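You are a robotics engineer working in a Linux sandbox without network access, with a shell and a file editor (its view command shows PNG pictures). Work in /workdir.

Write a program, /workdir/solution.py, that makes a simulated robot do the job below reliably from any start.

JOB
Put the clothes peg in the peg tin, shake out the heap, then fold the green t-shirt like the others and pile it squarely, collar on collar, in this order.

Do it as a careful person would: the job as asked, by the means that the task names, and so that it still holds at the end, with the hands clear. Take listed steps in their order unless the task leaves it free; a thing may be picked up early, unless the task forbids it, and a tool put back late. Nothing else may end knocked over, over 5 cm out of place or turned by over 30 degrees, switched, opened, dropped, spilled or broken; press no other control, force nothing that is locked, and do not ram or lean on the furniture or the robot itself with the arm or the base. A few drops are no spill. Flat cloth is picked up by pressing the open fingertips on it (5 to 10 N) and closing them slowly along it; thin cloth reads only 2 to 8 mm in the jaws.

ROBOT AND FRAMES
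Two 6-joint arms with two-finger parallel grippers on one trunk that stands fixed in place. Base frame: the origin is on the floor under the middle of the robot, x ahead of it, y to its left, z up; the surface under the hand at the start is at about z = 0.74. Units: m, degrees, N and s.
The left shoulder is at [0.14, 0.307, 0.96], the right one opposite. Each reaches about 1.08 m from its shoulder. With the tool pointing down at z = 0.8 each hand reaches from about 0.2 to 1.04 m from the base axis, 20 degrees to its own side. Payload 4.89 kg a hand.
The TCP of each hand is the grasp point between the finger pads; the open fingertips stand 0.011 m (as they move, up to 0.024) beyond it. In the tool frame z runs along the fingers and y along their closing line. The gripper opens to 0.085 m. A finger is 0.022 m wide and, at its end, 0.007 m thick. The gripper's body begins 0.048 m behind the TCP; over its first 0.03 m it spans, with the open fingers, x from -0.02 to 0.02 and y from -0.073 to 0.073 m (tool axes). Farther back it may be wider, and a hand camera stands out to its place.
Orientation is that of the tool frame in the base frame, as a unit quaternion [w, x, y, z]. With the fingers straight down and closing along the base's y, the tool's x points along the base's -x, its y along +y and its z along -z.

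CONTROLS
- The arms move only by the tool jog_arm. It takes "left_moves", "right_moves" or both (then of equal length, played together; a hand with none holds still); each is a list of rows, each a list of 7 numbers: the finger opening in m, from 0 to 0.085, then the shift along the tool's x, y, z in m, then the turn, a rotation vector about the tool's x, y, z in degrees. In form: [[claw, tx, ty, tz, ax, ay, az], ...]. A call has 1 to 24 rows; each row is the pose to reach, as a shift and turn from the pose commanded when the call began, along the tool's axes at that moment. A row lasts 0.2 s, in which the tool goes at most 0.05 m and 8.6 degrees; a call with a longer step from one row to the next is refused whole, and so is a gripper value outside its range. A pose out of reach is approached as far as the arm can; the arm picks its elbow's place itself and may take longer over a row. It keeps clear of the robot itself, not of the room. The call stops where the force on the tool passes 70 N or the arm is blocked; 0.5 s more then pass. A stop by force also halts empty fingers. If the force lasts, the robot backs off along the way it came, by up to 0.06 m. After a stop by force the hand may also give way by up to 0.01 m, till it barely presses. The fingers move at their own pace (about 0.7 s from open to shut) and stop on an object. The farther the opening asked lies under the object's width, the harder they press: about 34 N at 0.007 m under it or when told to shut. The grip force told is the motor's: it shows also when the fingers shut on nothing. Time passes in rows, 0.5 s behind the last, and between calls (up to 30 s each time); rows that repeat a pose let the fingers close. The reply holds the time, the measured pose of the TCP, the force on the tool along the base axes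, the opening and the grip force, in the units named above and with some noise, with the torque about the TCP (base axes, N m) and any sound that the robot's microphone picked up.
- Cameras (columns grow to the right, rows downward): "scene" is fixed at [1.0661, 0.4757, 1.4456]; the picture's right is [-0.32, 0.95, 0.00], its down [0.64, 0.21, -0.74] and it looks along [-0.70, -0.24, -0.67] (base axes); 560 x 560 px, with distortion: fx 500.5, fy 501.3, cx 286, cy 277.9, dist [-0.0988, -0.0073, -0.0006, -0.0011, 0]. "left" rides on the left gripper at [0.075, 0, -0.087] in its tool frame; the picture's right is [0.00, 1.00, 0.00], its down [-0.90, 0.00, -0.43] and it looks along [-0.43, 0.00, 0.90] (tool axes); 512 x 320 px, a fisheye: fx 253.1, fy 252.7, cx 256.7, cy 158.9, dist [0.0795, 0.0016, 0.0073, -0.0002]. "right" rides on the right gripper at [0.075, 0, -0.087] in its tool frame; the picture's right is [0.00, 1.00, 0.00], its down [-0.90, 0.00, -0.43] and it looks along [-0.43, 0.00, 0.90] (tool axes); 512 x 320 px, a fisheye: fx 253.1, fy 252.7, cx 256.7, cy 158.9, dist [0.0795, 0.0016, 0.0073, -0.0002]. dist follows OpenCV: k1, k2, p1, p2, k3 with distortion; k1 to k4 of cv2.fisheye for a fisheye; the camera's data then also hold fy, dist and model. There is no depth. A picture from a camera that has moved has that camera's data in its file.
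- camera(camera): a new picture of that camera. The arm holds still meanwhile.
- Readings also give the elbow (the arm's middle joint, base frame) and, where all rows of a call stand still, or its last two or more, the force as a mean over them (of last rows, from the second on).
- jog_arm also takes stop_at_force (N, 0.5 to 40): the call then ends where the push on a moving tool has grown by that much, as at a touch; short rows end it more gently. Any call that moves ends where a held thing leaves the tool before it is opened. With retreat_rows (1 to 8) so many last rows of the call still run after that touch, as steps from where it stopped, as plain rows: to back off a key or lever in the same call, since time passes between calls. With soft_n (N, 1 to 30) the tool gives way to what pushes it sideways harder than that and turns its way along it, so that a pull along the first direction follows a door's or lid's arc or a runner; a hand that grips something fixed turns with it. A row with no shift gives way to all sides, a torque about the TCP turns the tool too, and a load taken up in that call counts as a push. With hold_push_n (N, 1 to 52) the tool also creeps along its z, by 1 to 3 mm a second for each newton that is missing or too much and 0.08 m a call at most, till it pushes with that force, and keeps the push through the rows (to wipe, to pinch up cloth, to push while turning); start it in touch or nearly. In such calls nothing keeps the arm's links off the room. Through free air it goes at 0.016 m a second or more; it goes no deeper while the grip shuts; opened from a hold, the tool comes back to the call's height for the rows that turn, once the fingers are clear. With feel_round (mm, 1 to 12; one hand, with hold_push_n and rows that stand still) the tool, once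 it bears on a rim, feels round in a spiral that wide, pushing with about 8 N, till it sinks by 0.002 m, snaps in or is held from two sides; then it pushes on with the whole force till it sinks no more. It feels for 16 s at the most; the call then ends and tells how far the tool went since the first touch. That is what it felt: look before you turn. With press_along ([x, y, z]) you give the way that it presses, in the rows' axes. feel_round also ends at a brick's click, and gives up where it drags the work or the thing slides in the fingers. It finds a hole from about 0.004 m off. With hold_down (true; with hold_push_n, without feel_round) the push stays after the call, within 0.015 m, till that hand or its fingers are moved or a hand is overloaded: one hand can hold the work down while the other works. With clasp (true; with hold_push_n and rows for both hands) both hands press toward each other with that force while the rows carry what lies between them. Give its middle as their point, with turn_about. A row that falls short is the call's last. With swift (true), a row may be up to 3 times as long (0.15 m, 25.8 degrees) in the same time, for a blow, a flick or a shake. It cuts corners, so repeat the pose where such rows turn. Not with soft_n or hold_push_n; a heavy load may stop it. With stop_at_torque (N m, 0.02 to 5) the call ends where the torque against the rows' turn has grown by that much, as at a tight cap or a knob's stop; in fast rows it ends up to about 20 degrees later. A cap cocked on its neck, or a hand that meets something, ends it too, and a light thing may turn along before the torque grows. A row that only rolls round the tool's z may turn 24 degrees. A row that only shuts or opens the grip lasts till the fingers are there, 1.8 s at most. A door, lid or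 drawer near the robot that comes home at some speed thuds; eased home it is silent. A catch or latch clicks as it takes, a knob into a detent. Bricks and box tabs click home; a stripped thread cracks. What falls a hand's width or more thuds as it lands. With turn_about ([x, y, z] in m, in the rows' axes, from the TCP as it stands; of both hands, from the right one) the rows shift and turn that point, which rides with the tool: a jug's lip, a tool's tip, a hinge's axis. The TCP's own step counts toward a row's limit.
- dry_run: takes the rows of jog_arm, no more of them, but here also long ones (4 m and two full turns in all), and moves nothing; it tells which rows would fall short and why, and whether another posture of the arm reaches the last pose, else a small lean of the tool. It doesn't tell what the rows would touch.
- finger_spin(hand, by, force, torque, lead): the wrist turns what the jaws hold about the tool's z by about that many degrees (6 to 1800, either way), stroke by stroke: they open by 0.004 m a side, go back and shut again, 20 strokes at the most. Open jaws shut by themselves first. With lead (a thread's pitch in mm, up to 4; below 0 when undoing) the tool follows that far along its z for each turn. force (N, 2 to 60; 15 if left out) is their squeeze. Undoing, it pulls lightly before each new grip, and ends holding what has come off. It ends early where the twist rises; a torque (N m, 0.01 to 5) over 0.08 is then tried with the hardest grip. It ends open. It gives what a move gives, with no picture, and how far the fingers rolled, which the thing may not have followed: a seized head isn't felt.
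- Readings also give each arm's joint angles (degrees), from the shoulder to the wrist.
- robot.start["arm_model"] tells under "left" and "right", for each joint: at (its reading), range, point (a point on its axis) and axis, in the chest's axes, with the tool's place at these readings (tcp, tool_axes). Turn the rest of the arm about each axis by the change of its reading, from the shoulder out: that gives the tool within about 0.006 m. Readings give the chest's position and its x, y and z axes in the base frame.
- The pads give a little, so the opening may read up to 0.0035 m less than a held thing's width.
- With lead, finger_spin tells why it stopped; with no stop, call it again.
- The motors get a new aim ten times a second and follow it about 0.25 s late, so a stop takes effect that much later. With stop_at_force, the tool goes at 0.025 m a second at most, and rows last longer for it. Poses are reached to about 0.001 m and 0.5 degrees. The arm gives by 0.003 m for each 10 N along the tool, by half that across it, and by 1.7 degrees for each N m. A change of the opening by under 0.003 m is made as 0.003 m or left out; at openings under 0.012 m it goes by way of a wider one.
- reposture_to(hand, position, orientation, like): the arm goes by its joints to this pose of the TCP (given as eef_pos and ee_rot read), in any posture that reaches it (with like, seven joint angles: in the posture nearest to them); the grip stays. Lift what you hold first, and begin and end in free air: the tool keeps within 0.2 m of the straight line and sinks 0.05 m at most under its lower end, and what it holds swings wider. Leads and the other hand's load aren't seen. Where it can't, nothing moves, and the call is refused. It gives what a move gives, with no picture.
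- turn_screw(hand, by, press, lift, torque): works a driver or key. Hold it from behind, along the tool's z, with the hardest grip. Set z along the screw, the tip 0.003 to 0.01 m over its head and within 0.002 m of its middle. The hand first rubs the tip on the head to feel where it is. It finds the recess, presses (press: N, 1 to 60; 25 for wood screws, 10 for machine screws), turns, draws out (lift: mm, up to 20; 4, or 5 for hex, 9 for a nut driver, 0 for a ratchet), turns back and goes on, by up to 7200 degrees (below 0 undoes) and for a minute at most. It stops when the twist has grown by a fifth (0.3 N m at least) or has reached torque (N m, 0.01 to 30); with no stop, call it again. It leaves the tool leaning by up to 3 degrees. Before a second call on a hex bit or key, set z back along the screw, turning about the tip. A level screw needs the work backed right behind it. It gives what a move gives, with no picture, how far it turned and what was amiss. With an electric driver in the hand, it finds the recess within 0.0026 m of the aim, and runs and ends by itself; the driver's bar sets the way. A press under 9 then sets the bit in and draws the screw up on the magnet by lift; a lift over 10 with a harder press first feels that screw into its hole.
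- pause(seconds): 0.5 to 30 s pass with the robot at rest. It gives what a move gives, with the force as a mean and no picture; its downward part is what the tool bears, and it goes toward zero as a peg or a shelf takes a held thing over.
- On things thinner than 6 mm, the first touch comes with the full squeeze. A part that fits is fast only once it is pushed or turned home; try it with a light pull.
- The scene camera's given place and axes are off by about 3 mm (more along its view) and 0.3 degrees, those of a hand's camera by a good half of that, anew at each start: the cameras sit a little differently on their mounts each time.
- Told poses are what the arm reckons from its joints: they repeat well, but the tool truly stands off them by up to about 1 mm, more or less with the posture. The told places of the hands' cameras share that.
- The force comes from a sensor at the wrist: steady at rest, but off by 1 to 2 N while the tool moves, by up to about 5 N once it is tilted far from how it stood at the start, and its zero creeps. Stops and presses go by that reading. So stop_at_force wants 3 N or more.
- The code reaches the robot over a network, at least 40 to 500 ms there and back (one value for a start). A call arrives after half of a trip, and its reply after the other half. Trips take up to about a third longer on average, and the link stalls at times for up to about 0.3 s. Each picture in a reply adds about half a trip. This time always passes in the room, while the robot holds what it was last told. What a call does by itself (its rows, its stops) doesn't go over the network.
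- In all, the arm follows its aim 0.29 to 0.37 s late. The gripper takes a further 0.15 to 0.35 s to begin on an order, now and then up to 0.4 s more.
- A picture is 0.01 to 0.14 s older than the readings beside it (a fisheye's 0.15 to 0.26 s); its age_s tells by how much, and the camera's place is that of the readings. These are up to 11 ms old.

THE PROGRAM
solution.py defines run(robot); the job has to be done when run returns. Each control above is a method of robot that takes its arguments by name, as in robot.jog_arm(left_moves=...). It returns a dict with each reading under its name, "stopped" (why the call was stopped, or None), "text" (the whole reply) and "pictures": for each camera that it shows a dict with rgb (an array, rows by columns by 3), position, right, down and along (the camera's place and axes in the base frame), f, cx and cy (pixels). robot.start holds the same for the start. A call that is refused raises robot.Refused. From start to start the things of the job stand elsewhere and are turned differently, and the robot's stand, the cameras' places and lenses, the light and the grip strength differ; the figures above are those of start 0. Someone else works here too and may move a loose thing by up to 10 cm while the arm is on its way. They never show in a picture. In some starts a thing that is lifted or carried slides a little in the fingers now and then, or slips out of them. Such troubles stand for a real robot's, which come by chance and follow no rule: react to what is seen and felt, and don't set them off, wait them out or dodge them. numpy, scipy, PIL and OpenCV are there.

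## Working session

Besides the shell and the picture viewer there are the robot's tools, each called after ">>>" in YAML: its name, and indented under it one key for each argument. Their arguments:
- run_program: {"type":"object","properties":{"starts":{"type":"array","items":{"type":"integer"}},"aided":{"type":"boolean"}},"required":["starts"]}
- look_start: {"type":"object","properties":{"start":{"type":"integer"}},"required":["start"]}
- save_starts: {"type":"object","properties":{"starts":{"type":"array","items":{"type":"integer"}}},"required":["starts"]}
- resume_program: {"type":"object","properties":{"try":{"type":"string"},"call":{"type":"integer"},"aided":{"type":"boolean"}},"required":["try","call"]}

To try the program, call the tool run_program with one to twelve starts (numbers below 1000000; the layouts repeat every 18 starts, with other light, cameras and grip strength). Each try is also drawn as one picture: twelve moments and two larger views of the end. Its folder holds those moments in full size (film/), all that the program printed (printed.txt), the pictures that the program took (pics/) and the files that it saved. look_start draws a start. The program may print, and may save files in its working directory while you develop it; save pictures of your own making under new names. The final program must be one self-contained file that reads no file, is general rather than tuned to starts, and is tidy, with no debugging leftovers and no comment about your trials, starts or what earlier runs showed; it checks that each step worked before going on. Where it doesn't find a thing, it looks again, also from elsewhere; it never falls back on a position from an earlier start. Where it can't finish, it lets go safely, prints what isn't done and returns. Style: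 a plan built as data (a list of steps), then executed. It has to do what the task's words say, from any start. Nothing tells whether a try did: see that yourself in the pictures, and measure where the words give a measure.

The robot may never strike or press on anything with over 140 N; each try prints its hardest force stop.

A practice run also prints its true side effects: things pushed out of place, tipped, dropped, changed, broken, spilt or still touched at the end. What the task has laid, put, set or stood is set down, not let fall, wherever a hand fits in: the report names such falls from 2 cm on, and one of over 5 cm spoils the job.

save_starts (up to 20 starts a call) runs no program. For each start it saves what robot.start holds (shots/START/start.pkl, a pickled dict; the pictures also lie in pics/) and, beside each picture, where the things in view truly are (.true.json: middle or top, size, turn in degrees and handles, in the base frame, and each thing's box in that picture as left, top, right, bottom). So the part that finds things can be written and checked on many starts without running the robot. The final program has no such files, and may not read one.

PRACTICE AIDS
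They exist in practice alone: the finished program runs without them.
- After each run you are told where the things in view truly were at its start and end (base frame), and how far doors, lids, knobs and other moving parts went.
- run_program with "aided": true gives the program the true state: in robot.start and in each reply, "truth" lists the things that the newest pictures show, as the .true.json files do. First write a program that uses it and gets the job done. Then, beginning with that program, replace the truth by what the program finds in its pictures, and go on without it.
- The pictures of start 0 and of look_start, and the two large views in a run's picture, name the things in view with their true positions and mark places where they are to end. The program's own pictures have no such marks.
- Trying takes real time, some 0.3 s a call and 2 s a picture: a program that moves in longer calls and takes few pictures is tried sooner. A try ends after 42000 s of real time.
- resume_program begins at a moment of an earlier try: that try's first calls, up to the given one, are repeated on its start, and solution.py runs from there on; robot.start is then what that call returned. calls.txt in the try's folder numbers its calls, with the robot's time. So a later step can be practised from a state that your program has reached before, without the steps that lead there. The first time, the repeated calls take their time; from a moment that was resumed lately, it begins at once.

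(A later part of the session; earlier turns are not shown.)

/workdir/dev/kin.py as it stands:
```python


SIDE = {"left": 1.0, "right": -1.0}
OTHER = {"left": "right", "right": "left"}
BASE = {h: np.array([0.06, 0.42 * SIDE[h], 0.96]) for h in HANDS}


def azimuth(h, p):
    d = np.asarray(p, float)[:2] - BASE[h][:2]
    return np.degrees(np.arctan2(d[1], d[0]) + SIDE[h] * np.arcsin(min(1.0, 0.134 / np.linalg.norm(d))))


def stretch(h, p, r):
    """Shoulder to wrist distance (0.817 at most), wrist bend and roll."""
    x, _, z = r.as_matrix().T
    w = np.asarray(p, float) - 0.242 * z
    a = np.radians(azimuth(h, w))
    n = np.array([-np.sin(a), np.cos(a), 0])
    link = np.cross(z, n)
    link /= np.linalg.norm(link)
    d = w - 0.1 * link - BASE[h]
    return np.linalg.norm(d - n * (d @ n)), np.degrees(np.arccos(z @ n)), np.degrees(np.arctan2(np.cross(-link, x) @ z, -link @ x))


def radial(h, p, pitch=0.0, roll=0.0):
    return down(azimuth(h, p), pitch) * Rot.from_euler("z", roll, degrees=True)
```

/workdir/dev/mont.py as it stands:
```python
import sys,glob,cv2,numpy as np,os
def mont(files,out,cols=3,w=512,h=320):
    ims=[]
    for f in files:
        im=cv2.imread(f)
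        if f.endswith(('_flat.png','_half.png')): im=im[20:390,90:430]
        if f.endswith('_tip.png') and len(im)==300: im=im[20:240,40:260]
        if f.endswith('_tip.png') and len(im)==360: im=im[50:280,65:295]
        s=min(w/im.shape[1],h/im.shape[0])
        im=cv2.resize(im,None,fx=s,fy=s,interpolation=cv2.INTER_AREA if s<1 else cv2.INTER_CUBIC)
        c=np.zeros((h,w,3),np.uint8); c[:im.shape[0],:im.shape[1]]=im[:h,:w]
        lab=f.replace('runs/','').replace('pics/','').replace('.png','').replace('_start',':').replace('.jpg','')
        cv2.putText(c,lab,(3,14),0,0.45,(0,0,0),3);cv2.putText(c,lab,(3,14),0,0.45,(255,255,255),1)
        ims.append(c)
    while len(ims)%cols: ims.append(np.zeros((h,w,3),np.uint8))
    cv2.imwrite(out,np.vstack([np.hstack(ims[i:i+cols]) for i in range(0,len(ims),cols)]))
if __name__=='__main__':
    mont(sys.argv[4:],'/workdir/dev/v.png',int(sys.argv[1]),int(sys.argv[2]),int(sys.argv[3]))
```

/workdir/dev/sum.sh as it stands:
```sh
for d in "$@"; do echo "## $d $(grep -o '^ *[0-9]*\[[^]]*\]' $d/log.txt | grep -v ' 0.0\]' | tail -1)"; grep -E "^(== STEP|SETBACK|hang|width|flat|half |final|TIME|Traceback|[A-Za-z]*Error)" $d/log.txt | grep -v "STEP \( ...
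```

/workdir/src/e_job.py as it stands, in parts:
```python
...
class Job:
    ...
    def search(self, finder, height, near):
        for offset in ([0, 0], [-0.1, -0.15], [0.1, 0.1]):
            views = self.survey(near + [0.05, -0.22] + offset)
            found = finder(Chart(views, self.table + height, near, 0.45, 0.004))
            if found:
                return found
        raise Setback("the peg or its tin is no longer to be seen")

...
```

```bash
cd /workdir; bash dev/sum.sh runs/012_*; for s in 0 4; do grep -B4 -A0 "SETBACK" runs/012_start$s/log.txt | cut -c1-420; done
```

```text
## runs/012_start0 128[4211|317.0]
[take the 31;hang 0.44;hang 0.625;hang 0.69;[take it b 58;SETBACK the arm can't get there;[take the 68;hang 0.405;hang 0.805;[take it b 87;width False 0.479;SETBACK the arm can't get there;[take the 106;hang 0.35;hang 0.735;[take it b 125;TIME UP;
## runs/012_start12 150[4235|303.6]
[take the 31;hang 0.46;hang 0.6;hang 0.67;hang 0.69;[take it b 66;SETBACK the arm can't get there;[take the 75;hang 0.515;hang 0.625;hang 0.65;hang 0.635;hang 0.68;SETBACK the shirt doesn't come to hang at its full length;[take the 122;hang 0.395;hang 0.65;hang 0.61;TIME UP;
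## runs/012_start2 122[4235|308.7]
[take the 31;hang 0.315;hang 0.75;[take it b 50;width False 0.478;width False 0.480;width True 0.428;width False 0.479;width True 0.368;SETBACK the hands don't find the hem;[take the 107;hang 0;TIME UP;
## runs/012_start4 129[4218|314.1]
[take the 31;hang 0.325;hang 0.74;[take it b 50;SETBACK the arm can't get there;[take the 60;hang 0.39;hang 0.705;[take it b 82;width False 0.480;SETBACK the arm can't get there;[take the 101;hang 0.52;hang 0.775;[take it b 120;SETBACK the arm can't get there;TIME UP;
## runs/012_start5 122[4280|288.1]
[take the 31;hang 0.32;hang 0.7;[take it b 50;width False 0.478;width False 0.479;SETBACK the arm can't get there;[take the 78;hang 0.41;hang 0.71;[take it b 97;SETBACK the arm can't get there;[take the 107;hang 0.51;hang 0.75;TIME UP;
## runs/012_start9 148[4248|318.0]
[take the 31;hang 0.385;hang 0.69;[take it b 50;width False 0.478;SETBACK the arm can't get there;[take the 68;hang 0.645;SETBACK stopped in row 9 (right hand): the held thing left the tool;[take the 79;hang 0.58;hang 0.655;hang 0.695;[take it b 106;SETBACK the arm can't get there;[take the 116;hang 0.355;hang 0.715;[take it b 137;width False 0.479;TIME UP;
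 63[1882|  0.0] pic right [[0.698,0.233,0.742],[0.527,0.383,0.894],[0.845,0.067,0.745],[0.427,-0.092,0.764]] [0.571,-0.186,0.742] 0.45 0.929
   show s13_tip
tip [0.443 0.025] 0.0115 False
 64[1918|142.3] 12 sw r:[0.812 0.08  0.908] F[-1  0  1] g50.4 right hand out of reach, approached as far as the arm can: row 9 (row 9: joint 6 at its end (1 is at the shoulder); short by 0.019 m and 17.0 degrees)
SETBACK a move was cut short: the arm can't get there
--
101[3158|  0.0] pic right [[0.594,-0.125,0.756],[0.74,-0.048,0.742],[0.522,0.365,0.841],[0.449,-0.085,0.775]] [0.532,0.043,0.759] 0.29 0.868
   show s18_tip
tip [ 0.366 -0.112] 0.0158 False
102[3206|250.1] 12 sw r:[ 0.722 -0.028  0.91 ] F[-1  0  0] g50.4 right hand out of reach, approached as far as the arm can: row 9 (row 9: joint 6 at its end (1 is at the shoulder); short by 0.021 m and 22.0 degrees)
SETBACK a move was cut short: the arm can't get there
 55[1243|  0.0] pic right [[0.639,-0.046,0.746],[0.546,-0.064,0.776],[0.819,-0.074,0.745],[0.49,0.364,0.899]] [0.711,0.276,0.746] 0.53 0.934
   show s12_tip
tip [0.422 0.066] 0.0331 False
 56[1301|118.2] 12 sw r:[0.784 0.077 0.91 ] F[0 0 0] g50.4 right hand out of reach, approached as far as the arm can: row 9 (row 9: joint 6 at its end (1 is at the shoulder); short by 0.017 m and 16.0 degrees)
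SETBACK a move was cut short: the arm can't get there
--
 96[2936|  0.0] pic right [[0.818,0.099,0.746],[0.496,0.279,0.842],[0.488,-0.128,0.772],[0.708,-0.046,0.759]] [0.43,-0.032,0.76] 0.36 0.874
   show s17_tip
tip [0.417 0.072] 0.0108 True
 97[2977|230.3] 12 sw r:[0.78  0.082 0.91 ] F[0 0 0] g49.9 right hand out of reach, approached as far as the arm can: row 9 (row 9: joint 6 at its end (1 is at the shoulder); short by 0.016 m and 15.0 degrees)
SETBACK a move was cut short: the arm can't get there
--
125[4021|  0.0] pic right [[0.454,-0.155,0.801],[0.649,-0.09,0.754],[0.501,0.382,0.925],[0.808,-0.146,0.75]] [0.738,0.225,0.746] 0.51 0.942
   show s21_tip
tip [0.387 0.107] 0.0353 False
126[4080|306.0] 12 sw r:[0.757 0.118 0.91 ] F[0 0 0] g49.9 right hand out of reach, approached as far as the arm can: row 9 (row 9: joint 6 at its end (1 is at the shoulder); short by 0.016 m and 14.0 degrees)
SETBACK a move was cut short: the arm can't get there
```

```bash
cd /workdir && cat dev/fake.py | head -120; python3 -c "
import pickle
s=pickle.load(open('shots/0/start.pkl','rb'))
for h in ('left','right'): print(s['arm_model'][h]['range'], s['arm_model'][h]['at'])
"; sed -n '/after call 58/,/SETBACK/p' runs/012_start0/log.txt | cut -c1-250
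```

```text
"""Kinematics-only stand-in with flat-picture cameras, to catch coding errors and reach problems before a slow try."""
import sys,pickle,json,numpy as np,os,glob,cv2
from scipy.spatial.transform import Rotation as Rot
sys.path.insert(0,'/workdir/dev')
import u
ns={}
exec(open('/workdir/dev/base.py').read()+open('/workdir/dev/kin.py').read(),ns)
class Fake:
    class Refused(Exception): pass
    def __init__(s,n):
        s.start=pickle.load(open(f'/workdir/shots/{n}/start.pkl','rb'))
        s.s=dict(s.start); s.s['text']=''
        d=(glob.glob(f'/workdir/runs/00[67]_start{n}')+[f'/workdir/runs/{"003" if n<12 else "005"}_start{n}'])[0]
        V=[u.View(u.loadpic([f for f in sorted(glob.glob(d+f'/pics/*{c}.png')) if '/000_' not in f][0])) for c in u.HANDS]
        hp=u.truth(n)['green work t-shirt']['centre'][:2]
        for v in V: v.tints=u.find_heap(u.Chart([v],0.8,hp,0.3,0.005))[1]
        s.ch=u.Chart(V,0.775,[0.65,0],np.array([0.7,1.1]),0.002);s.tex=u.rgb(s.ch);s.polys=None;s.width=0.014
        m=u.grown(u.Outline(s.ch).mask,14);s.G=np.median(s.tex[u.shrunk(m,30)],0).tolist();s.bare=s.tex.copy();s.bare[m|(u.grown(s.ch.of(u.View.shirt)>.5,4))|((abs(s.ch.grid[...,1]-hp[1])<0.25)&(s.ch.grid[...,0]>hp[0]))]=np.median(s.tex[u.grown(m,5)&~m],0)
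    def camera(s,camera):
        p=dict(s.start['pictures'][camera]);H,W=p['rgb'].shape[:2]
        if camera!='scene':
            r0=Rot.from_quat(np.roll(s.start[camera+'_ee_rot'],-1));r=Rot.from_quat(np.roll(s.s[camera+'_ee_rot'],-1))*r0.inv()
            p['position']=np.array(s.s[camera+'_eef_pos'])+r.apply(np.array(p['position'])-s.start[camera+'_eef_pos'])
            for k in ('right','down','along'):p[k]=r.apply(p[k])
        K=np.array([[p['f'],0,p['cx']],[0,p['fy'],p['cy']],[0,0,1.]]);g=np.stack(np.meshgrid(np.arange(W),np.arange(H)),-1).reshape(-1,1,2).astype(float)
        q=(cv2.undistortPoints if camera=='scene' else cv2.fisheye.undistortPoints)(g,K,np.array(p['dist'],float)).reshape(H,W,2)
        d=np.dstack([q,np.ones((H,W))])@np.array([p['right'],p['down'],p['along']]);e=np.array(p['position'])
        z=0.775 if e[2]>1.07 else 0.75
        xy=e[:2]+d[...,:2]*((z-e[2])/np.minimum(d[...,2],-1e-3))[...,None];c=((xy-s.ch.corner)/s.ch.cell).astype(np.float32)
        p['rgb']=cv2.remap(s.tex if s.polys is None else s.bare,c[...,1],c[...,0],cv2.INTER_LINEAR)
        if s.polys is not None:
            v=u.View(p)
            for pts,col in s.polys(s):
                q=v.project(u.along_lines(np.vstack([pts,pts[:1]])));q=q[q[:,0]!=-99]
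                if len(q)>2: cv2.fillPoly(p['rgb'],[np.round(q).astype(np.int32)],col)
        return {'pictures':{camera:p},'text':''}
    def dry_run(s,**k): return {'text':''}
    def pause(s,seconds): s.s['time_s']+=seconds; return dict(s.s)
    def jog_arm(s,left_moves=None,right_moves=None,swift=False,**k):
        s.s['text']='';s.s['stopped']=None
        if left_moves and right_moves: assert len(left_moves)==len(right_moves)
        assert not (swift and 'hold_push_n' in k)
        json.dumps([left_moves,right_moves,k])
        for h,m in (('left',left_moves),('right',right_moves)):
            if not m: continue
            assert len(m)<=24
            p0=np.array(s.s[h+'_eef_pos']);r0=Rot.from_quat(np.roll(s.s[h+'_ee_rot'],-1));pp,pr=p0,r0
            for i,row in enumerate(m):
                assert 0<=row[0]<=0.085
                p=p0+r0.apply(row[1:4]);r=r0*Rot.from_rotvec(row[4:],degrees=True);f=3 if swift else 1
                assert np.linalg.norm(p-pp)<=0.05*f+1e-6 and np.degrees((pr.inv()*r).magnitude())<=8.6*f,(p,pp)
                a,b,c=ns['stretch'](h,p,r)
                if a>0.812 or a<0.2 or abs(b-90)>70 or abs(c)>172: s.s['text']+=f' REACH {h} row {i} {p.round(2)} {a:.3f} {b:.0f} {c:.0f}'
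                pp,pr=p,r
                if 'stop_at_force' in k and (p[2]<0.765 or (left_moves and right_moves and i>len(m)*0.3)): s.s['stopped']='force';break
            s.s[h+'_eef_pos']=p.tolist();s.s[h+'_ee_rot']=np.roll(r.as_quat(),1).tolist();s.s[h+'_finger_gap']=max(row[0],s.width);n=len(m)
        s.s['time_s']+=0.2*n+0.9
        return dict(s.s)
if __name__=='__main__':
    os.makedirs('/tmp/fk',exist_ok=True);os.chdir('/tmp/fk')
    for n in sys.argv[1:]:
        os.system('rm -f /tmp/fk/*')
        g={};exec(compile(open('/workdir/solution.py').read(),'/workdir/solution.py','exec'),g);f=Fake(int(n))
        if os.path.exists('/workdir/dev/fakecloth.py'): exec(open('/workdir/dev/fakecloth.py').read(),g);g['fake_cloth'](f)
        g['run'](f)
        L=open('log.txt').read().split('\n');os.system(f'cp log.txt /tmp/fk_{n}.txt')
        print('#',n);print('\n'.join(l[:16]+l[l.find('REACH'):][:110] if 'REACH' in l else l for l in L if 'REACH' in l or 'SETBACK' in l))
        if any('Traceback' in l for l in L): print('\n'.join(l[:170] for l in L[-12:]))
[[-170.0, 170.0], [-95.0, 112.0], [0.0, 0.0], [2.0, 164.0], [-66.0, 273.0], [-170.0, 170.0], [-175.0, 175.0]] [-35.27, -2.95, 0.0, 110.07, 107.09, 90.01, -35.25]
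[[-170.0, 170.0], [-95.0, 112.0], [0.0, 0.0], [2.0, 164.0], [-66.0, 273.0], [-170.0, 170.0], [-175.0, 175.0]] [32.21, 11.11, 0.0, 79.25, 90.35, 90.01, 32.21]
== STEP take it by its hem after call 58
 59[1717|129.2] 24 sw l:[0.877 0.318 1.301] F[ 0 -1  2] g4.4 r:[ 0.786 -0.214  1.304] F[0 0 0] g4.4 
 60[1738|130.4] 1 sw l:[0.877 0.32  1.301] F[ 1 -1  2] g4.4 r:[ 0.787 -0.212  1.303] F[ 0  0 -1] g4.4 
 61[1810|134.4] 14  l:[0.532 0.383 0.955] F[0 0 0] g3.2 r:[ 0.44  -0.149  0.954] F[ 0 -1  0] g4.4 
 62[1877|139.0] 14 sw l:[0.532 0.383 0.935] F[0 0 0] g3.2 r:[0.686 0.078 1.033] F[0 0 1] g84.8 
 63[1882|  0.0] pic right [[0.698,0.233,0.742],[0.527,0.383,0.894],[0.845,0.067,0.745],[0.427,-0.092,0.764]] [0.571,-0.186,0.742] 0.45 0.929
   show s13_tip
tip [0.443 0.025] 0.0115 False
 64[1918|142.3] 12 sw r:[0.812 0.08  0.908] F[-1  0  1] g50.4 right hand out of reach, approached as far as the arm can: row 9 (row 9: joint 6 at its end (1 is at the shoulder); short by 0.019 m and 17.0 degrees)
SETBACK a move was cut short: the arm can't get there
```

```bash
cd /workdir && python3 dev/mont.py 8 195 195 $(ls runs/012_start{0,2,4,5}/s*_tip.png) && ls runs/012_start{0,2,4,5}/s*_tip.png | wc -l; for s in 0 2 4 5; do echo $s; grep -E "^(tip|hang|width|== STEP take|SETB)" runs/012_start$s/log.txt | sed -E 's/== STEP take (.{5}).*/[\1/; s/SETBACK.*/SB/' | tr '\n' ';'; echo; done
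```

```text
38
0
[the s;hang 0.44;tip [0.21  0.138] 0.0124 False;hang 0.625;tip [ 0.167 -0.178] 0.0209 False;hang 0.69;tip [0.146 0.152] 0.0119 False;[it by;tip [0.443 0.025] 0.0115 False;SB;[the s;hang 0.405;tip [0.095 0.024] 0.0168 False;hang 0.805;tip [ 0.205 -0.114] 0.0191 False;[it by;tip [ 0.379 -0.01 ] 0.0326 False;width False 0.4793;tip [ 0.366 -0.112] 0.0158 False;SB;[the s;hang 0.35;tip [0.057 0.023] 0.0172 False;hang 0.735;tip [ 0.171 -0.129] 0.0099 False;[it by;
2
[the s;hang 0.315;tip [0.136 0.05 ] 0.0123 False;hang 0.75;tip [ 0.23  -0.145] 0.0187 False;[it by;tip [ 0.372 -0.067] 0.0365 False;width False 0.4788;tip [ 0.375 -0.164] 0.0261 False;width False 0.4804;tip [0.333 0.036] 0.0158 False;width True 0.4284;tip [ 0.348 -0.051] 0.0178 False;width False 0.4799;tip [ 0.361 -0.056] 0.0283 False;width True 0.3684;tip [ 0.404 -0.126] 0.0215 False;SB;[the s;hang 0;tip [0.186 0.068] 0.0148 False;
4
[the s;hang 0.325;tip [0.114 0.046] 0.0196 False;hang 0.74;tip [ 0.171 -0.142] 0.0063 False;[it by;tip [0.422 0.066] 0.0331 False;SB;[the s;hang 0.39;tip [0.091 0.012] 0.0112 False;hang 0.705;tip [ 0.142 -0.119] 0.0132 False;[it by;tip [ 0.422 -0.192] 0.0249 True;width False 0.4801;tip [0.417 0.072] 0.0108 True;SB;[the s;hang 0.52;tip [ 0.112 -0.011] 0.0103 False;hang 0.775;tip [ 0.151 -0.077] 0.0099 False;[it by;tip [0.387 0.107] 0.0353 False;SB;
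5
[the s;hang 0.32;tip [0.161 0.035] 0.009 False;hang 0.7;tip [ 0.23  -0.151] 0.0064 False;[it by;tip [0.405 0.058] 0.0376 False;width False 0.4787;tip [0.343 0.132] 0.0191 False;width False 0.4796;tip [0.326 0.018] 0.017 False;SB;[the s;hang 0.41;tip [0.148 0.156] 0.01 False;hang 0.71;tip [ 0.208 -0.141] 0.0072 False;[it by;tip [0.292 0.051] 0.0367 False;SB;[the s;hang 0.51;tip [ 0.196 -0.009] 0.0088 False;hang 0.75;
```

View /workdir/dev/v.png

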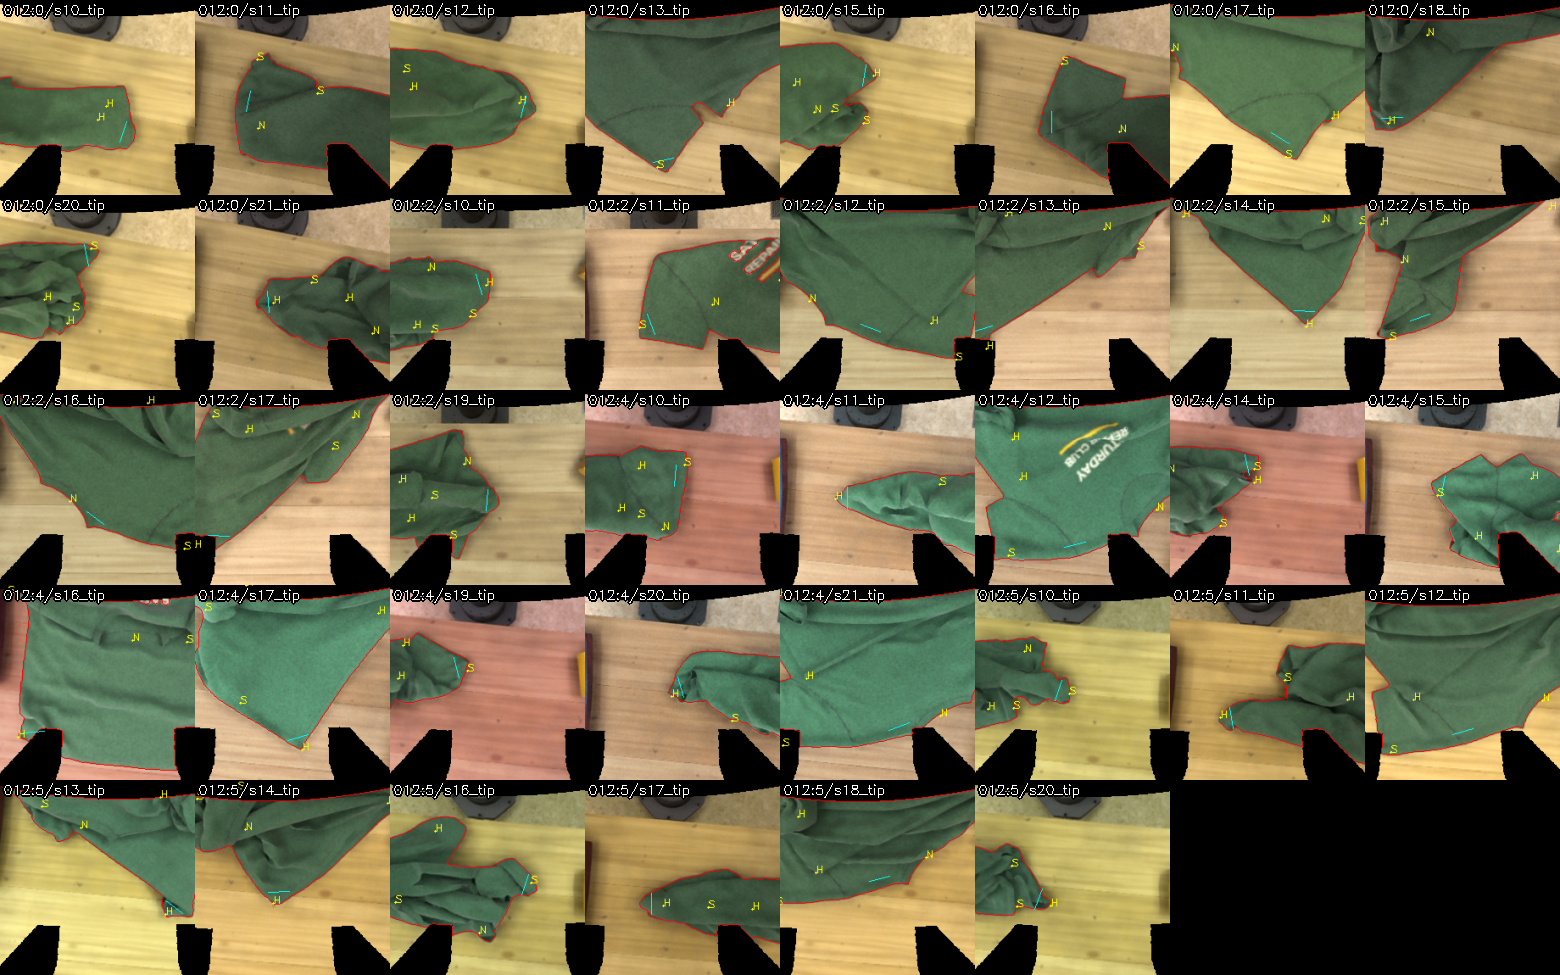

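```bash
cd /workdir && grep -h "^flat" runs/009_*/log.txt runs/010_*/log.txt | cut -c1-60 | head -40; for f in runs/009_* runs/010_*; do grep -B1 -H "^flat" $f/log.txt | grep -o "runs/[0-9a-z_]*\|s[0-9]*_flat\|flat .\{20\}" | tr '\n' ' '; echo; done | cut -c1-400; python3 dev/mont.py 8 195 195 $(ls runs/012_start{9,12}/s*_tip.png)
```

```text
flat 0.2434 False Body(Frame([0.91947, 0.04803],-187.165),0.
flat 0.2871 False Body(Frame([0.41241, 0.12657],-10.913),0.4
flat 0.2028 False Body(Frame([0.84477, 0.02555],-191.439),0.
flat 0.2211 False Body(Frame([0.73048, -0.22015],-176.602),0
flat 0.2314 False Body(Frame([0.81888, -0.27649],-180.301),0
flat 0.2684 False Body(Frame([0.29042, -0.29419],5.902),0.43
flat 0.2931 True Body(Frame([1.03228, -0.20262],-171.189),0.
flat 0.0896 False None
flat 0.1039 True None
flat 0.246 False Body(Frame([0.87932, -0.01719],-184.325),0.
flat 0.2512 True Body(Frame([0.92162, -0.09503],-198.073),0.
flat 0.3221 True Body(Frame([1.04389, -0.09922],-195.740),0.
flat 0.651 False Body(Frame([0.27744, -0.08187],10.107),0.38
flat 0.6698 True Body(Frame([0.98407, 0.05691],-174.391),0.3
flat 0.7869 True Body(Frame([0.97586, 0.04934],-172.151),0.4
flat 0.8228 True Body(Frame([0.98255, 0.03287],-173.111),0.4
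flat 0.7804 False Body(Frame([0.29497, -0.3336],5.564),0.420
flat 0.7766 True Body(Frame([1.02234, -0.22604],-177.082),0.
flat 0.3765 False Body(Frame([0.28752, -0.29672],-28.313),0.
flat 0.5631 False Body(Frame([0.33321, 0.00739],8.737),0.321
flat 0.7024 True Body(Frame([1.03872, 0.07756],-175.644),0.4
flat 0.741 False Body(Frame([0.32982, 0.0442],3.723),0.38239
flat 0.6824 True Body(Frame([1.0472, 0.08801],-174.955),0.37
flat 0.7402 True Body(Frame([1.0392, 0.09212],-175.313),0.38
flat 0.7358 True Body(Frame([1.01567, 0.09498],-174.743),0.3
flat 0.6422 False Body(Frame([0.58142, 0.21552],-17.091),0.3
flat 0.7051 True Body(Frame([1.04514, 0.06027],-195.451),0.4
flat 0.6952 True Body(Frame([1.03518, 0.06145],-194.014),0.4
flat 0.6852 True Body(Frame([1.02754, 0.05611],-191.511),0.4
flat 0.6991 True Body(Frame([1.03689, 0.05929],-189.003),0.4
flat 0.6436 False Body(Frame([0.48493, 0.07081],-4.066),0.45
flat 0.7277 True Body(Frame([1.06447, 0.01494],-190.060),0.4
flat 0.8576 True Body(Frame([1.03525, -0.00434],-191.715),0.
flat 0.8453 True Body(Frame([1.03421, -0.00968],-189.873),0.
flat 0.8407 True Body(Frame([1.03728, 0.00342],-188.708),0.5
flat 0.868 True Body(Frame([0.29093, 0.18755],-8.379),0.4566
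runs/009_start0 s15_flat runs/009_start0 flat 0.2434 False Body(Fr runs/009_start0 s16_flat runs/009_start0 flat 0.2871 False Body(Fr runs/009_start0 s22_flat runs/009_start0 flat 0.2028 False Body(Fr 

runs/009_start14 s21_flat runs/009_start14 flat 0.2211 False Body(Fr runs/009_start14 s27_flat runs/009_start14 flat 0.2314 False Body(Fr runs/009_start14 s28_flat runs/009_start14 flat 0.2684 False Body(Fr runs/009_start14 s29_flat runs/009_start14 flat 0.2931 True Body(Fra 
runs/009_start3 s24_flat runs/009_start3 runs/009_start3 s29_flat runs/009_start3 
runs/009_start6 s25_flat runs/009_start6 flat 0.246 False Body(Fra 
runs/009_start8 s21_flat runs/009_start8 flat 0.2512 True Body(Fra runs/009_start8 s22_flat runs/009_start8 flat 0.3221 True Body(Fra 
runs/010_start1 s15_flat runs/010_start1 flat 0.651 False Body(Fra runs/010_start1 s16_flat runs/010_start1 flat 0.6698 True Body(Fra runs/010_start1 s17_flat runs/010_start1 flat 0.7869 True Body(Fra runs/010_start1 s18_flat runs/010_start1 flat 0.8228 True Body(Fra 
runs/010_start14 s14_flat runs/010_start14 flat 0.7804 False Body(Fr runs/010_start14 s15_flat runs/010_start14 flat 0.7766 True Body(Fra runs/010_start14 s21_flat runs/010_start14 flat 0.3765 False Body(Fr 
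runs/010_start2 s14_flat runs/010_start2 flat 0.5631 False Body(Fr runs/010_start2 s15_flat runs/010_start2 flat 0.7024 True Body(Fra runs/010_start2 s20_flat runs/010_start2 flat 0.741 False Body(Fra runs/010_start2 s21_flat runs/010_start2 flat 0.6824 True Body(Fra runs/010_start2 s22_flat runs/010_start2 flat 0.7402 True Body(Fra runs/010_start2 s23_flat runs/010_start2 flat 0.7358 True Body(Fr
runs/010_start3 s19_flat runs/010_start3 flat 0.6422 False Body(Fr runs/010_start3 s20_flat runs/010_start3 flat 0.7051 True Body(Fra runs/010_start3 s21_flat runs/010_start3 flat 0.6952 True Body(Fra runs/010_start3 s22_flat runs/010_start3 flat 0.6852 True Body(Fra runs/010_start3 s23_flat runs/010_start3 flat 0.6991 True Body(Fra 
runs/010_start5 s17_flat runs/010_start5 flat 0.6436 False Body(Fr runs/010_start5 s18_flat runs/010_start5 flat 0.7277 True Body(Fra runs/010_start5 s19_flat runs/010_start5 flat 0.8576 True Body(Fra runs/010_start5 s20_flat runs/010_start5 flat 0.8453 True Body(Fra runs/010_start5 s21_flat runs/010_start5 flat 0.8407 True Body(Fra 
runs/010_start7 s18_flat runs/010_start7 flat 0.868 True Body(Fram 
```

View /workdir/dev/v.png

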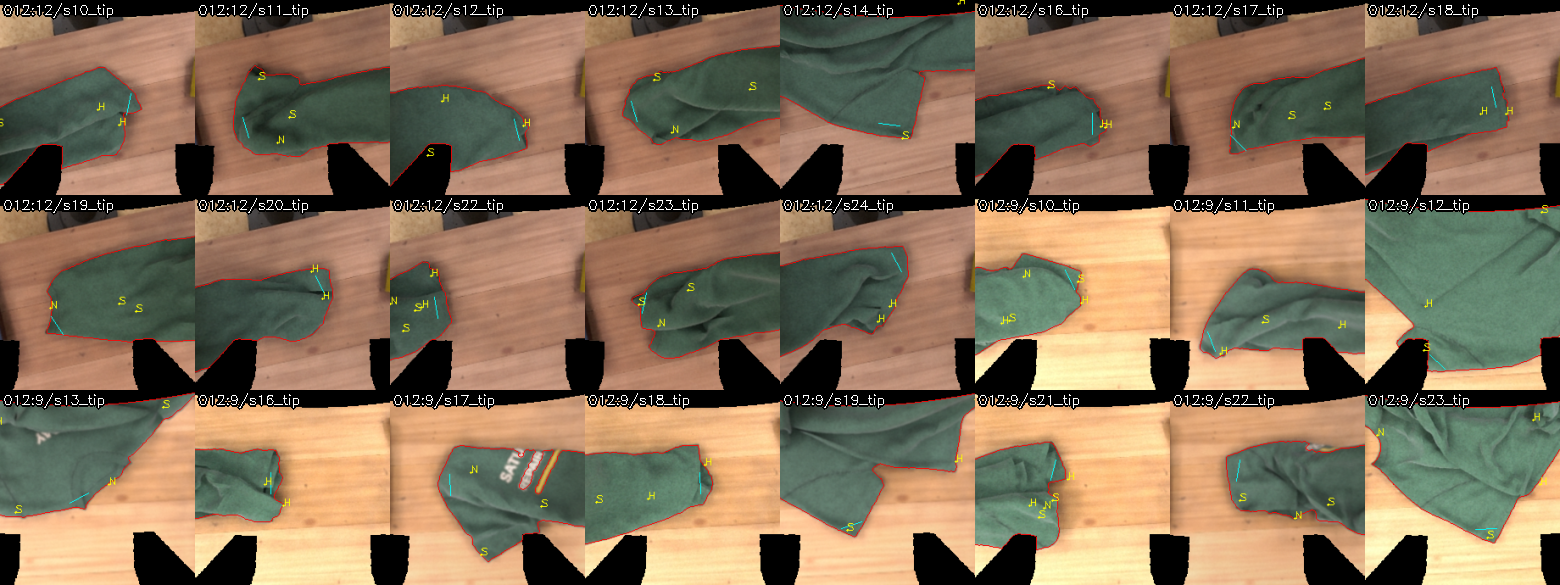

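```bash
cd /workdir && cat > /tmp/d.py <<'E'
import re,glob,ast,numpy as np
D=[]
for f in glob.glob('/workdir/runs/0*/log.txt'):
    for l in open(f):
        m=re.search(r'pic (\w+) (\[\[\S*) (\S*)',l)
        if m:
            C=np.array(ast.literal_eval(m[2])+[ast.literal_eval(m[3])]);D.append(np.linalg.norm(C[:,None]-C[None],axis=-1))
print(len(D));print(np.percentile(D,99,axis=0).round(3))
E
python3 /tmp/d.py; python3 dev/mont.py 3 500 540 runs/010_start7/s18_flat.png runs/009_start8/s22_flat.png runs/010_start5/s19_flat.png
```

```text
808
[[0.    0.466 0.764 0.538 0.673]
 [0.466 0.    0.546 0.792 0.711]
 [0.764 0.546 0.    0.658 0.374]
 [0.538 0.792 0.658 0.    0.377]
 [0.673 0.711 0.374 0.377 0.   ]]
```

View /workdir/dev/v.png

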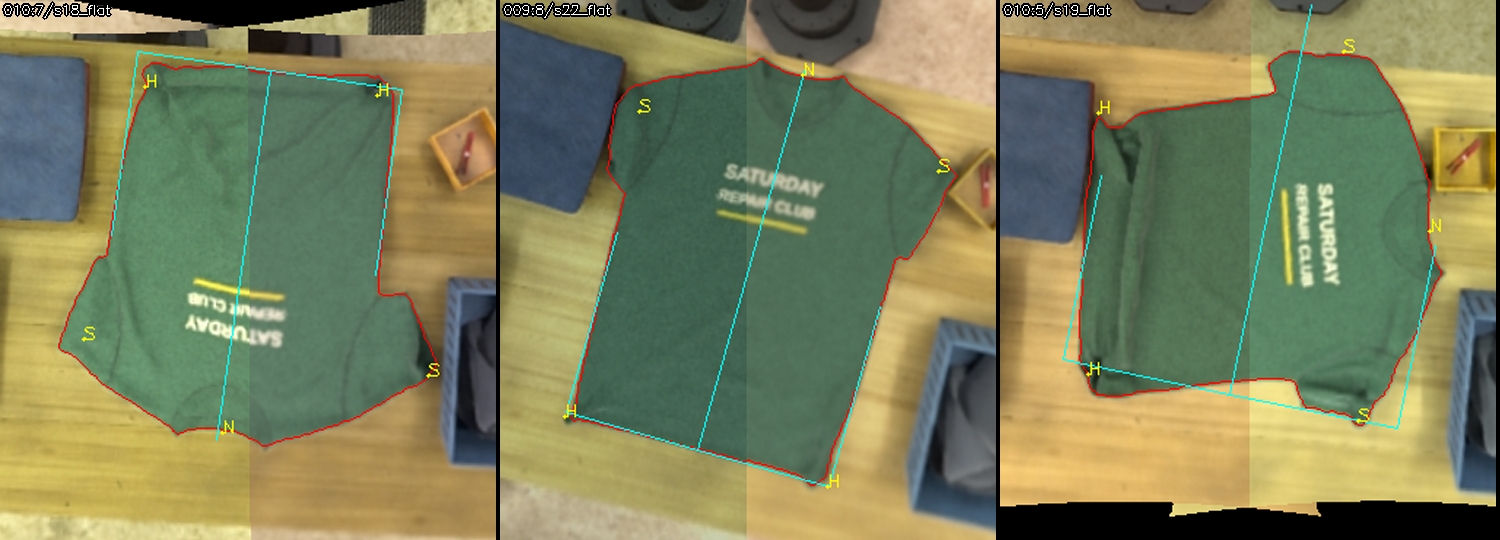

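```bash
cd /workdir && cat > dev/walk.py <<'E'
import numpy as np,collections
half=np.array([[0,0],[.235,0],[.235,.37],[.29,.35],[.36,.525],[.23,.61],[.075,.675],[0,.655]])
P=np.vstack([half,(half*[-1,1])[::-1]])
B=np.vstack([np.linspace(a,b,max(2,int(np.linalg.norm(b-a)/.01)),endpoint=False) for a,b in zip(P,P[1:])])
rng=np.random.default_rng(0)
def shape(a,b):  # a: the hand that lets go; lateral + toward a
    e=(a-b)/np.linalg.norm(a-b);n=np.array([-e[1],e[0]]);q=B-(a+b)/2
    return np.c_[abs(q@n),q@e]
iH=[np.argmin(np.linalg.norm(B-[s*.235,0],axis=1)) for s in (1,-1)]
def walk(a,b,bias,tilt,noise=6):
    drops=[]
    for k in range(8):
        S=shape(a,b);drops.append(S[:,0].max())
        h=S[iH];ang=np.degrees(np.arctan2(abs(h[0,0]-h[1,0]),abs(h[0,1]-h[1,1])))
        if h[:,0].max()>S[:,0].max()-.01 and ang<tilt and np.linalg.norm(h[0]-h[1])>.44: return k+1,drops
        t=np.radians(bias[min(k,len(bias)-1)]+rng.normal()*noise);a=B[np.argmax(S@[np.cos(t),np.sin(t)])]
        if np.linalg.norm(a-b)<.2: return 9,drops
        a,b=b,a
    return 9,drops
H=np.array([-.235,0]);tops={'S2':[.36,.525],'sh2':[.23,.61],'mid2':[.15,.645],'n2':[.075,.675],'n1':[-.075,.675]}
for bias in ([0],[15],[30],[25,0],[25,10],[25,-10],[25,-20],[25,-20,25,-20,25],[25,0,25,0,25]):
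    out=[]
    for name,t in tops.items():
        for order in (1,-1):
            r=[walk(*[H,np.array(t)][::order],bias,25) for _ in range(100)]
            out.append(f"{name}{'H' if order==1 else 'T'}:{np.mean([x[0] for x in r]):.1f}")
    for order in (1,-1):
        out.append(f"midhem{order}:{np.mean([walk(*[np.array([rng.uniform(-.1,.1),0]),np.array([.075,.675])][::order],bias,25)[0] for _ in range(100)]):.1f}")
    print(bias,*out)
E
python3 dev/walk.py
```

```text
[0] S2H:2.0 S2T:3.0 sh2H:2.0 sh2T:3.0 mid2H:4.5 mid2T:6.6 n2H:6.0 n2T:6.6 n1H:4.5 n1T:4.8 midhem1:2.1 midhem-1:3.0
[15] S2H:2.0 S2T:4.6 sh2H:2.0 sh2T:3.5 mid2H:4.0 mid2T:3.6 n2H:4.1 n2T:3.7 n1H:4.4 n1T:3.0 midhem1:2.9 midhem-1:3.0
[30] S2H:2.0 S2T:5.1 sh2H:2.2 sh2T:6.7 mid2H:4.0 mid2T:3.2 n2H:4.0 n2T:3.0 n1H:4.0 n1T:3.0 midhem1:3.9 midhem-1:3.0
[25, 0] S2H:2.0 S2T:5.5 sh2H:2.0 sh2T:3.5 mid2H:4.4 mid2T:3.0 n2H:5.5 n2T:3.0 n1H:7.2 n1T:3.0 midhem1:5.9 midhem-1:3.0
[25, 10] S2H:2.0 S2T:6.4 sh2H:2.0 sh2T:4.0 mid2H:4.0 mid2T:3.0 n2H:4.1 n2T:3.0 n1H:5.8 n1T:3.0 midhem1:4.7 midhem-1:3.0
[25, -10] S2H:2.0 S2T:3.2 sh2H:2.1 sh2T:3.0 mid2H:4.9 mid2T:3.0 n2H:5.2 n2T:3.0 n1H:5.3 n1T:3.0 midhem1:4.9 midhem-1:3.0
[25, -20] S2H:2.0 S2T:3.0 sh2H:2.1 sh2T:3.0 mid2H:5.0 mid2T:3.0 n2H:5.0 n2T:3.0 n1H:5.0 n1T:3.0 midhem1:4.8 midhem-1:3.0
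[25, -20, 25, -20, 25] S2H:2.0 S2T:3.0 sh2H:2.0 sh2T:3.0 mid2H:6.5 mid2T:3.1 n2H:6.5 n2T:3.0 n1H:6.5 n1T:3.0 midhem1:5.7 midhem-1:3.0
[25, 0, 25, 0, 25] S2H:2.0 S2T:4.0 sh2H:2.0 sh2T:3.2 mid2H:4.3 mid2T:3.0 n2H:5.0 n2T:3.0 n1H:5.9 n1T:3.0 midhem1:5.0 midhem-1:3.0
```

```bash
cd /workdir && ls runs/010_start1/ runs/010_start1/pics | tr '\n' ' '; tail -22 runs/010_start1/log.txt | cut -c1-220; python3 dev/mont.py 4 400 400 runs/010_start1/s*_half.png $(ls runs/010_start1/pics/*scene.png | tail -2) runs/010_start1/s*_final.png  runs/010_start7/s*_half.png $(ls runs/010_start7/pics/*scene.png | tail -2) runs/010_start7/s*_final.png
```

```text
runs/010_start1/: calls.txt film film.png log.txt pics printed.txt s01_things.png s02_pile.png s03_pile.png s04_tin.png s05_tin.png s06_peg.png s07_peg.png s08_tin.png s09_tin.png s10_heap.png s11_tip.png s12_tip.png s13_tip.png s14_tip.png s15_flat.png s16_flat.png s17_flat.png s18_flat.png s19_pile.png s20_half.png s21_final.png solution.py states.txt truth.txt  runs/010_start1/pics: 000_left.json 000_left.png 000_right.json 000_right.png 000_scene.json 000_scene.png 001_scene.json 001_scene.png 003_left.json 003_left.png 004_right.json 004_right.png 007_right.json 007_right.png 013_right.json 013_right.png 017_left.json 017_left.png 019_left.json 019_left.png 021_left.json 021_left.png 024_left.json 024_left.png 032_left.json 032_left.png 041_left.json 041_left.png 043_left.json 043_left.png 044_right.json 044_right.png 049_left.json 049_left.png 052_left.json 052_left.png 059_right.json 059_right.png 062_right.json 062_right.png 072_right.json 072_right.png 085_right.json 085_right.png 096_left.json 096_left.png 097_right.json 097_right.png 109_left.json 109_left.png 110_right.json 110_right.png 121_left.json 121_left.png 122_right.json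 122_right.png 133_left.json 133_left.png 134_right.json 134_right.png 139_scene.json 139_scene.png 145_right.json 145_right.png 147_left.json 147_left.png 148_right.json 148_right.png 154_scene.json 154_scene.png 156_scene.json 156_scene.png 158_scene.json 158_scene.png 161_right.json 161_right.png    show s19_pile Pile(Frame([0.47298, -0.4598],282.339),0.35336,0.26981)
114[3135|287.5] 5 sw l:[0.584 0.244 1.31 ] F[-1  0  0] g85.3 r:[ 0.585 -0.197  1.31 ] F[0 0 0] g85.3 
115[3136|  0.0] pic left [[0.771,-0.289,0.733],[0.477,0.053,0.733],[0.47,0.09,0.732],[0.848,-0.227,0.732]] [0.575,-0.159,0.733] 0.5 0.76
116[3137|  0.0] pic right [[0.771,-0.289,0.733],[0.477,0.053,0.733],[0.47,0.09,0.732],[0.848,-0.227,0.732]] [0.575,-0.159,0.733] 0.5 0.76
   show s20_half Pile(Frame([0.68342, -0.04447],226.487),0.35855,0.26981)
half 0.3585 [-0.237  0.23 ] -0.0085 -0.0107 0.0084
117[3164|292.3] 10 sw l:[0.691 0.161 0.766] F[-1  0  0] g50.5 r:[ 0.515 -0.028  0.766] F[0 1 1] g50.5 
118[3264|296.7] 10 ho l:[0.692 0.161 0.759] F[ 1 -1  8] g6.5 r:[ 0.516 -0.028  0.759] F[ 0 -1  9] g4.9 
119[3378|303.1] 24  l:[ 0.469 -0.18   1.35 ] F[-1  0 -2] g4.9 r:[ 0.447 -0.412  1.352] F[ 0  0 -1] g4.3 
120[3418|305.6] 8  l:[ 0.308 -0.328  1.346] F[-1  0 -2] g4.9 r:[ 0.368 -0.589  1.348] F[0 2 0] g4.3 
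121[3423|  0.0] pic scene [[0.294,-0.565,0.975],[0.359,-0.57,1.216],[0.316,-0.511,1.133],[0.396,-0.509,0.858]] [0.37,-0.638,1.211] 0.1 1.346
122[3503|311.7] 19  l:[ 0.589 -0.274  1.034] F[-1  0  0] g4.9 r:[ 0.645 -0.529  1.033] F[-1  1 -1] g4.3 
123[3507|  0.0] pic scene [[0.443,-0.537,0.788],[0.625,-0.511,0.903],[0.58,-0.458,0.819],[0.402,-0.515,0.777]] [0.675,-0.571,0.896] 0.2 1.03
124[3593|317.2] 16  l:[ 0.324 -0.336  0.814] F[1 0 1] g4.9 r:[ 0.379 -0.587  0.815] F[-1  1  1] g4.3 
125[3601|  0.0] pic scene [[0.436,-0.54,0.773],[0.468,-0.541,0.781],[0.533,-0.472,0.786],[0.401,-0.516,0.772]] [0.495,-0.618,0.772] 0.26 0.823
126[3636|319.8] 11  l:[ 0.299 -0.341  0.821] F[-1  0  1] g34.8 r:[ 0.338 -0.595  0.824] F[ 0  0 -1] g35.6 left hand out of reach, approached as far as the arm can: row 6 (row 6: the arm would meet the other arm; short by
== STEP see that it lies squarely after call 126
127[3653|323.5] 14 sw l:[0.488 0.104 1.111] F[0 0 0] g85.3 r:[ 0.52  -0.459  1.179] F[0 0 0] g85.3 
128[3654|  0.0] pic right [[0.437,-0.54,0.773],[0.469,-0.54,0.781],[0.533,-0.472,0.785],[0.401,-0.516,0.772]] [0.495,-0.618,0.772] 0.27 0.822
   show s21_final Pile(Frame([0.47298, -0.4598],282.339),0.35336,0.26981)
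final [-0.207 -0.149] [0.179 0.133] 0.1767 0.1349
END[ WARN:0@0.075] global loadsave.cpp:275 findDecoder imread_('runs/010_start7/s*_final.png'): can't open/read file: check file path/integrity
Traceback (most recent call last):
  File "/workdir/dev/mont.py", line 18, in <module>
    mont(sys.argv[4:],'/workdir/dev/v.png',int(sys.argv[1]),int(sys.argv[2]),int(sys.argv[3]))
    ~~~~^^^^^^^^^^^^^^^^^^^^^^^^^^^^^^^^^^^^^^^^^^^^^^^^^^^^^^^^^^^^^^^^^^^^^^^^^^^^^^^^^^^^^^
  File "/workdir/dev/mont.py", line 9, in mont
    s=min(w/im.shape[1],h/im.shape[0])
            ^^^^^^^^
AttributeError: 'NoneType' object has no attribute 'shape'
```

View /workdir/dev/v.png

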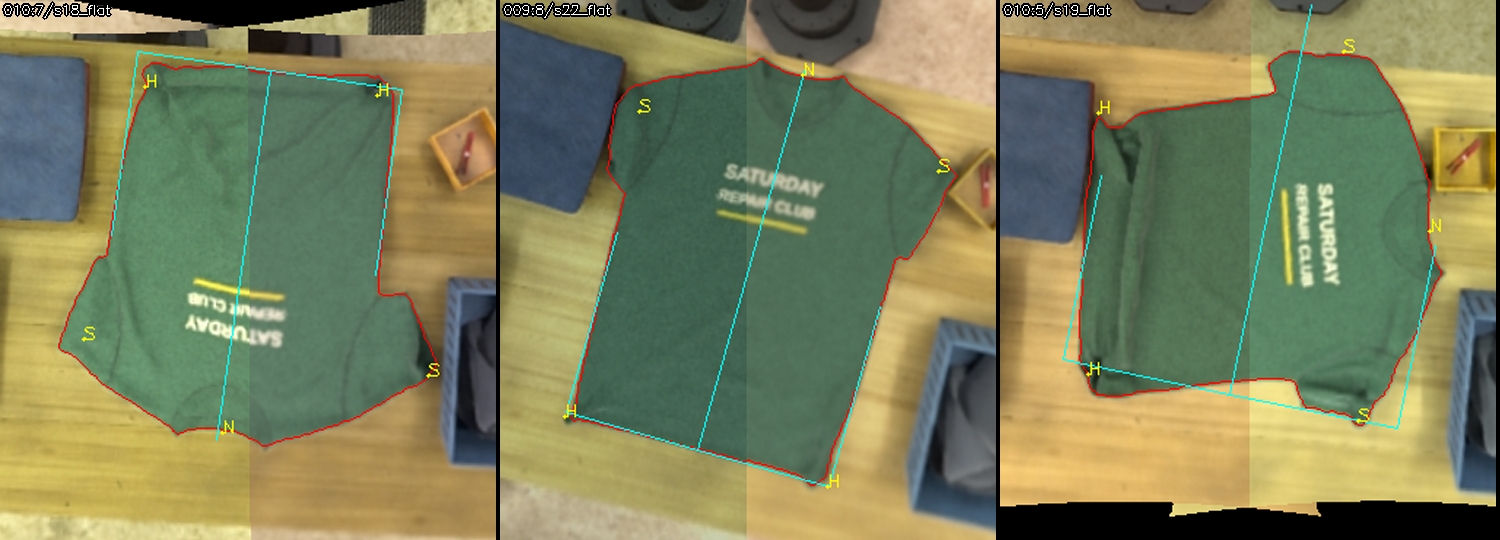

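```bash
cd /workdir && ls runs/010_start1/film runs/010_start7/film | tr '\n' ' '; python3 - <<'E'
import cv2,numpy as np
a=cv2.imread('/workdir/runs/010_start1/film.png');b=cv2.imread('/workdir/runs/010_start7/film.png');print(a.shape)
h=a.shape[0]
cv2.imwrite('/tmp/a.png',a[int(h*.55):]);cv2.imwrite('/tmp/b.png',b[int(h*.55):])
E
python3 dev/mont.py 2 800 420 runs/010_start1/s*_half.png runs/010_start1/s*_final.png /tmp/a.png /tmp/b.png
```

```text
runs/010_start1/film: 00_0s.png 01_22s.png 02_41s.png 03_65s.png 04_86s.png 05_113s.png 06_135s.png 07_174s.png 08_209s.png 09_270s.png 10_303s.png 11_324s.png  runs/010_start7/film: 00_0s.png 01_19s.png 02_37s.png 03_64s.png 04_88s.png 05_115s.png 06_143s.png 07_185s.png 08_218s.png 09_250s.png 10_295s.png 11_347s.png (1000, 1280, 3)
```

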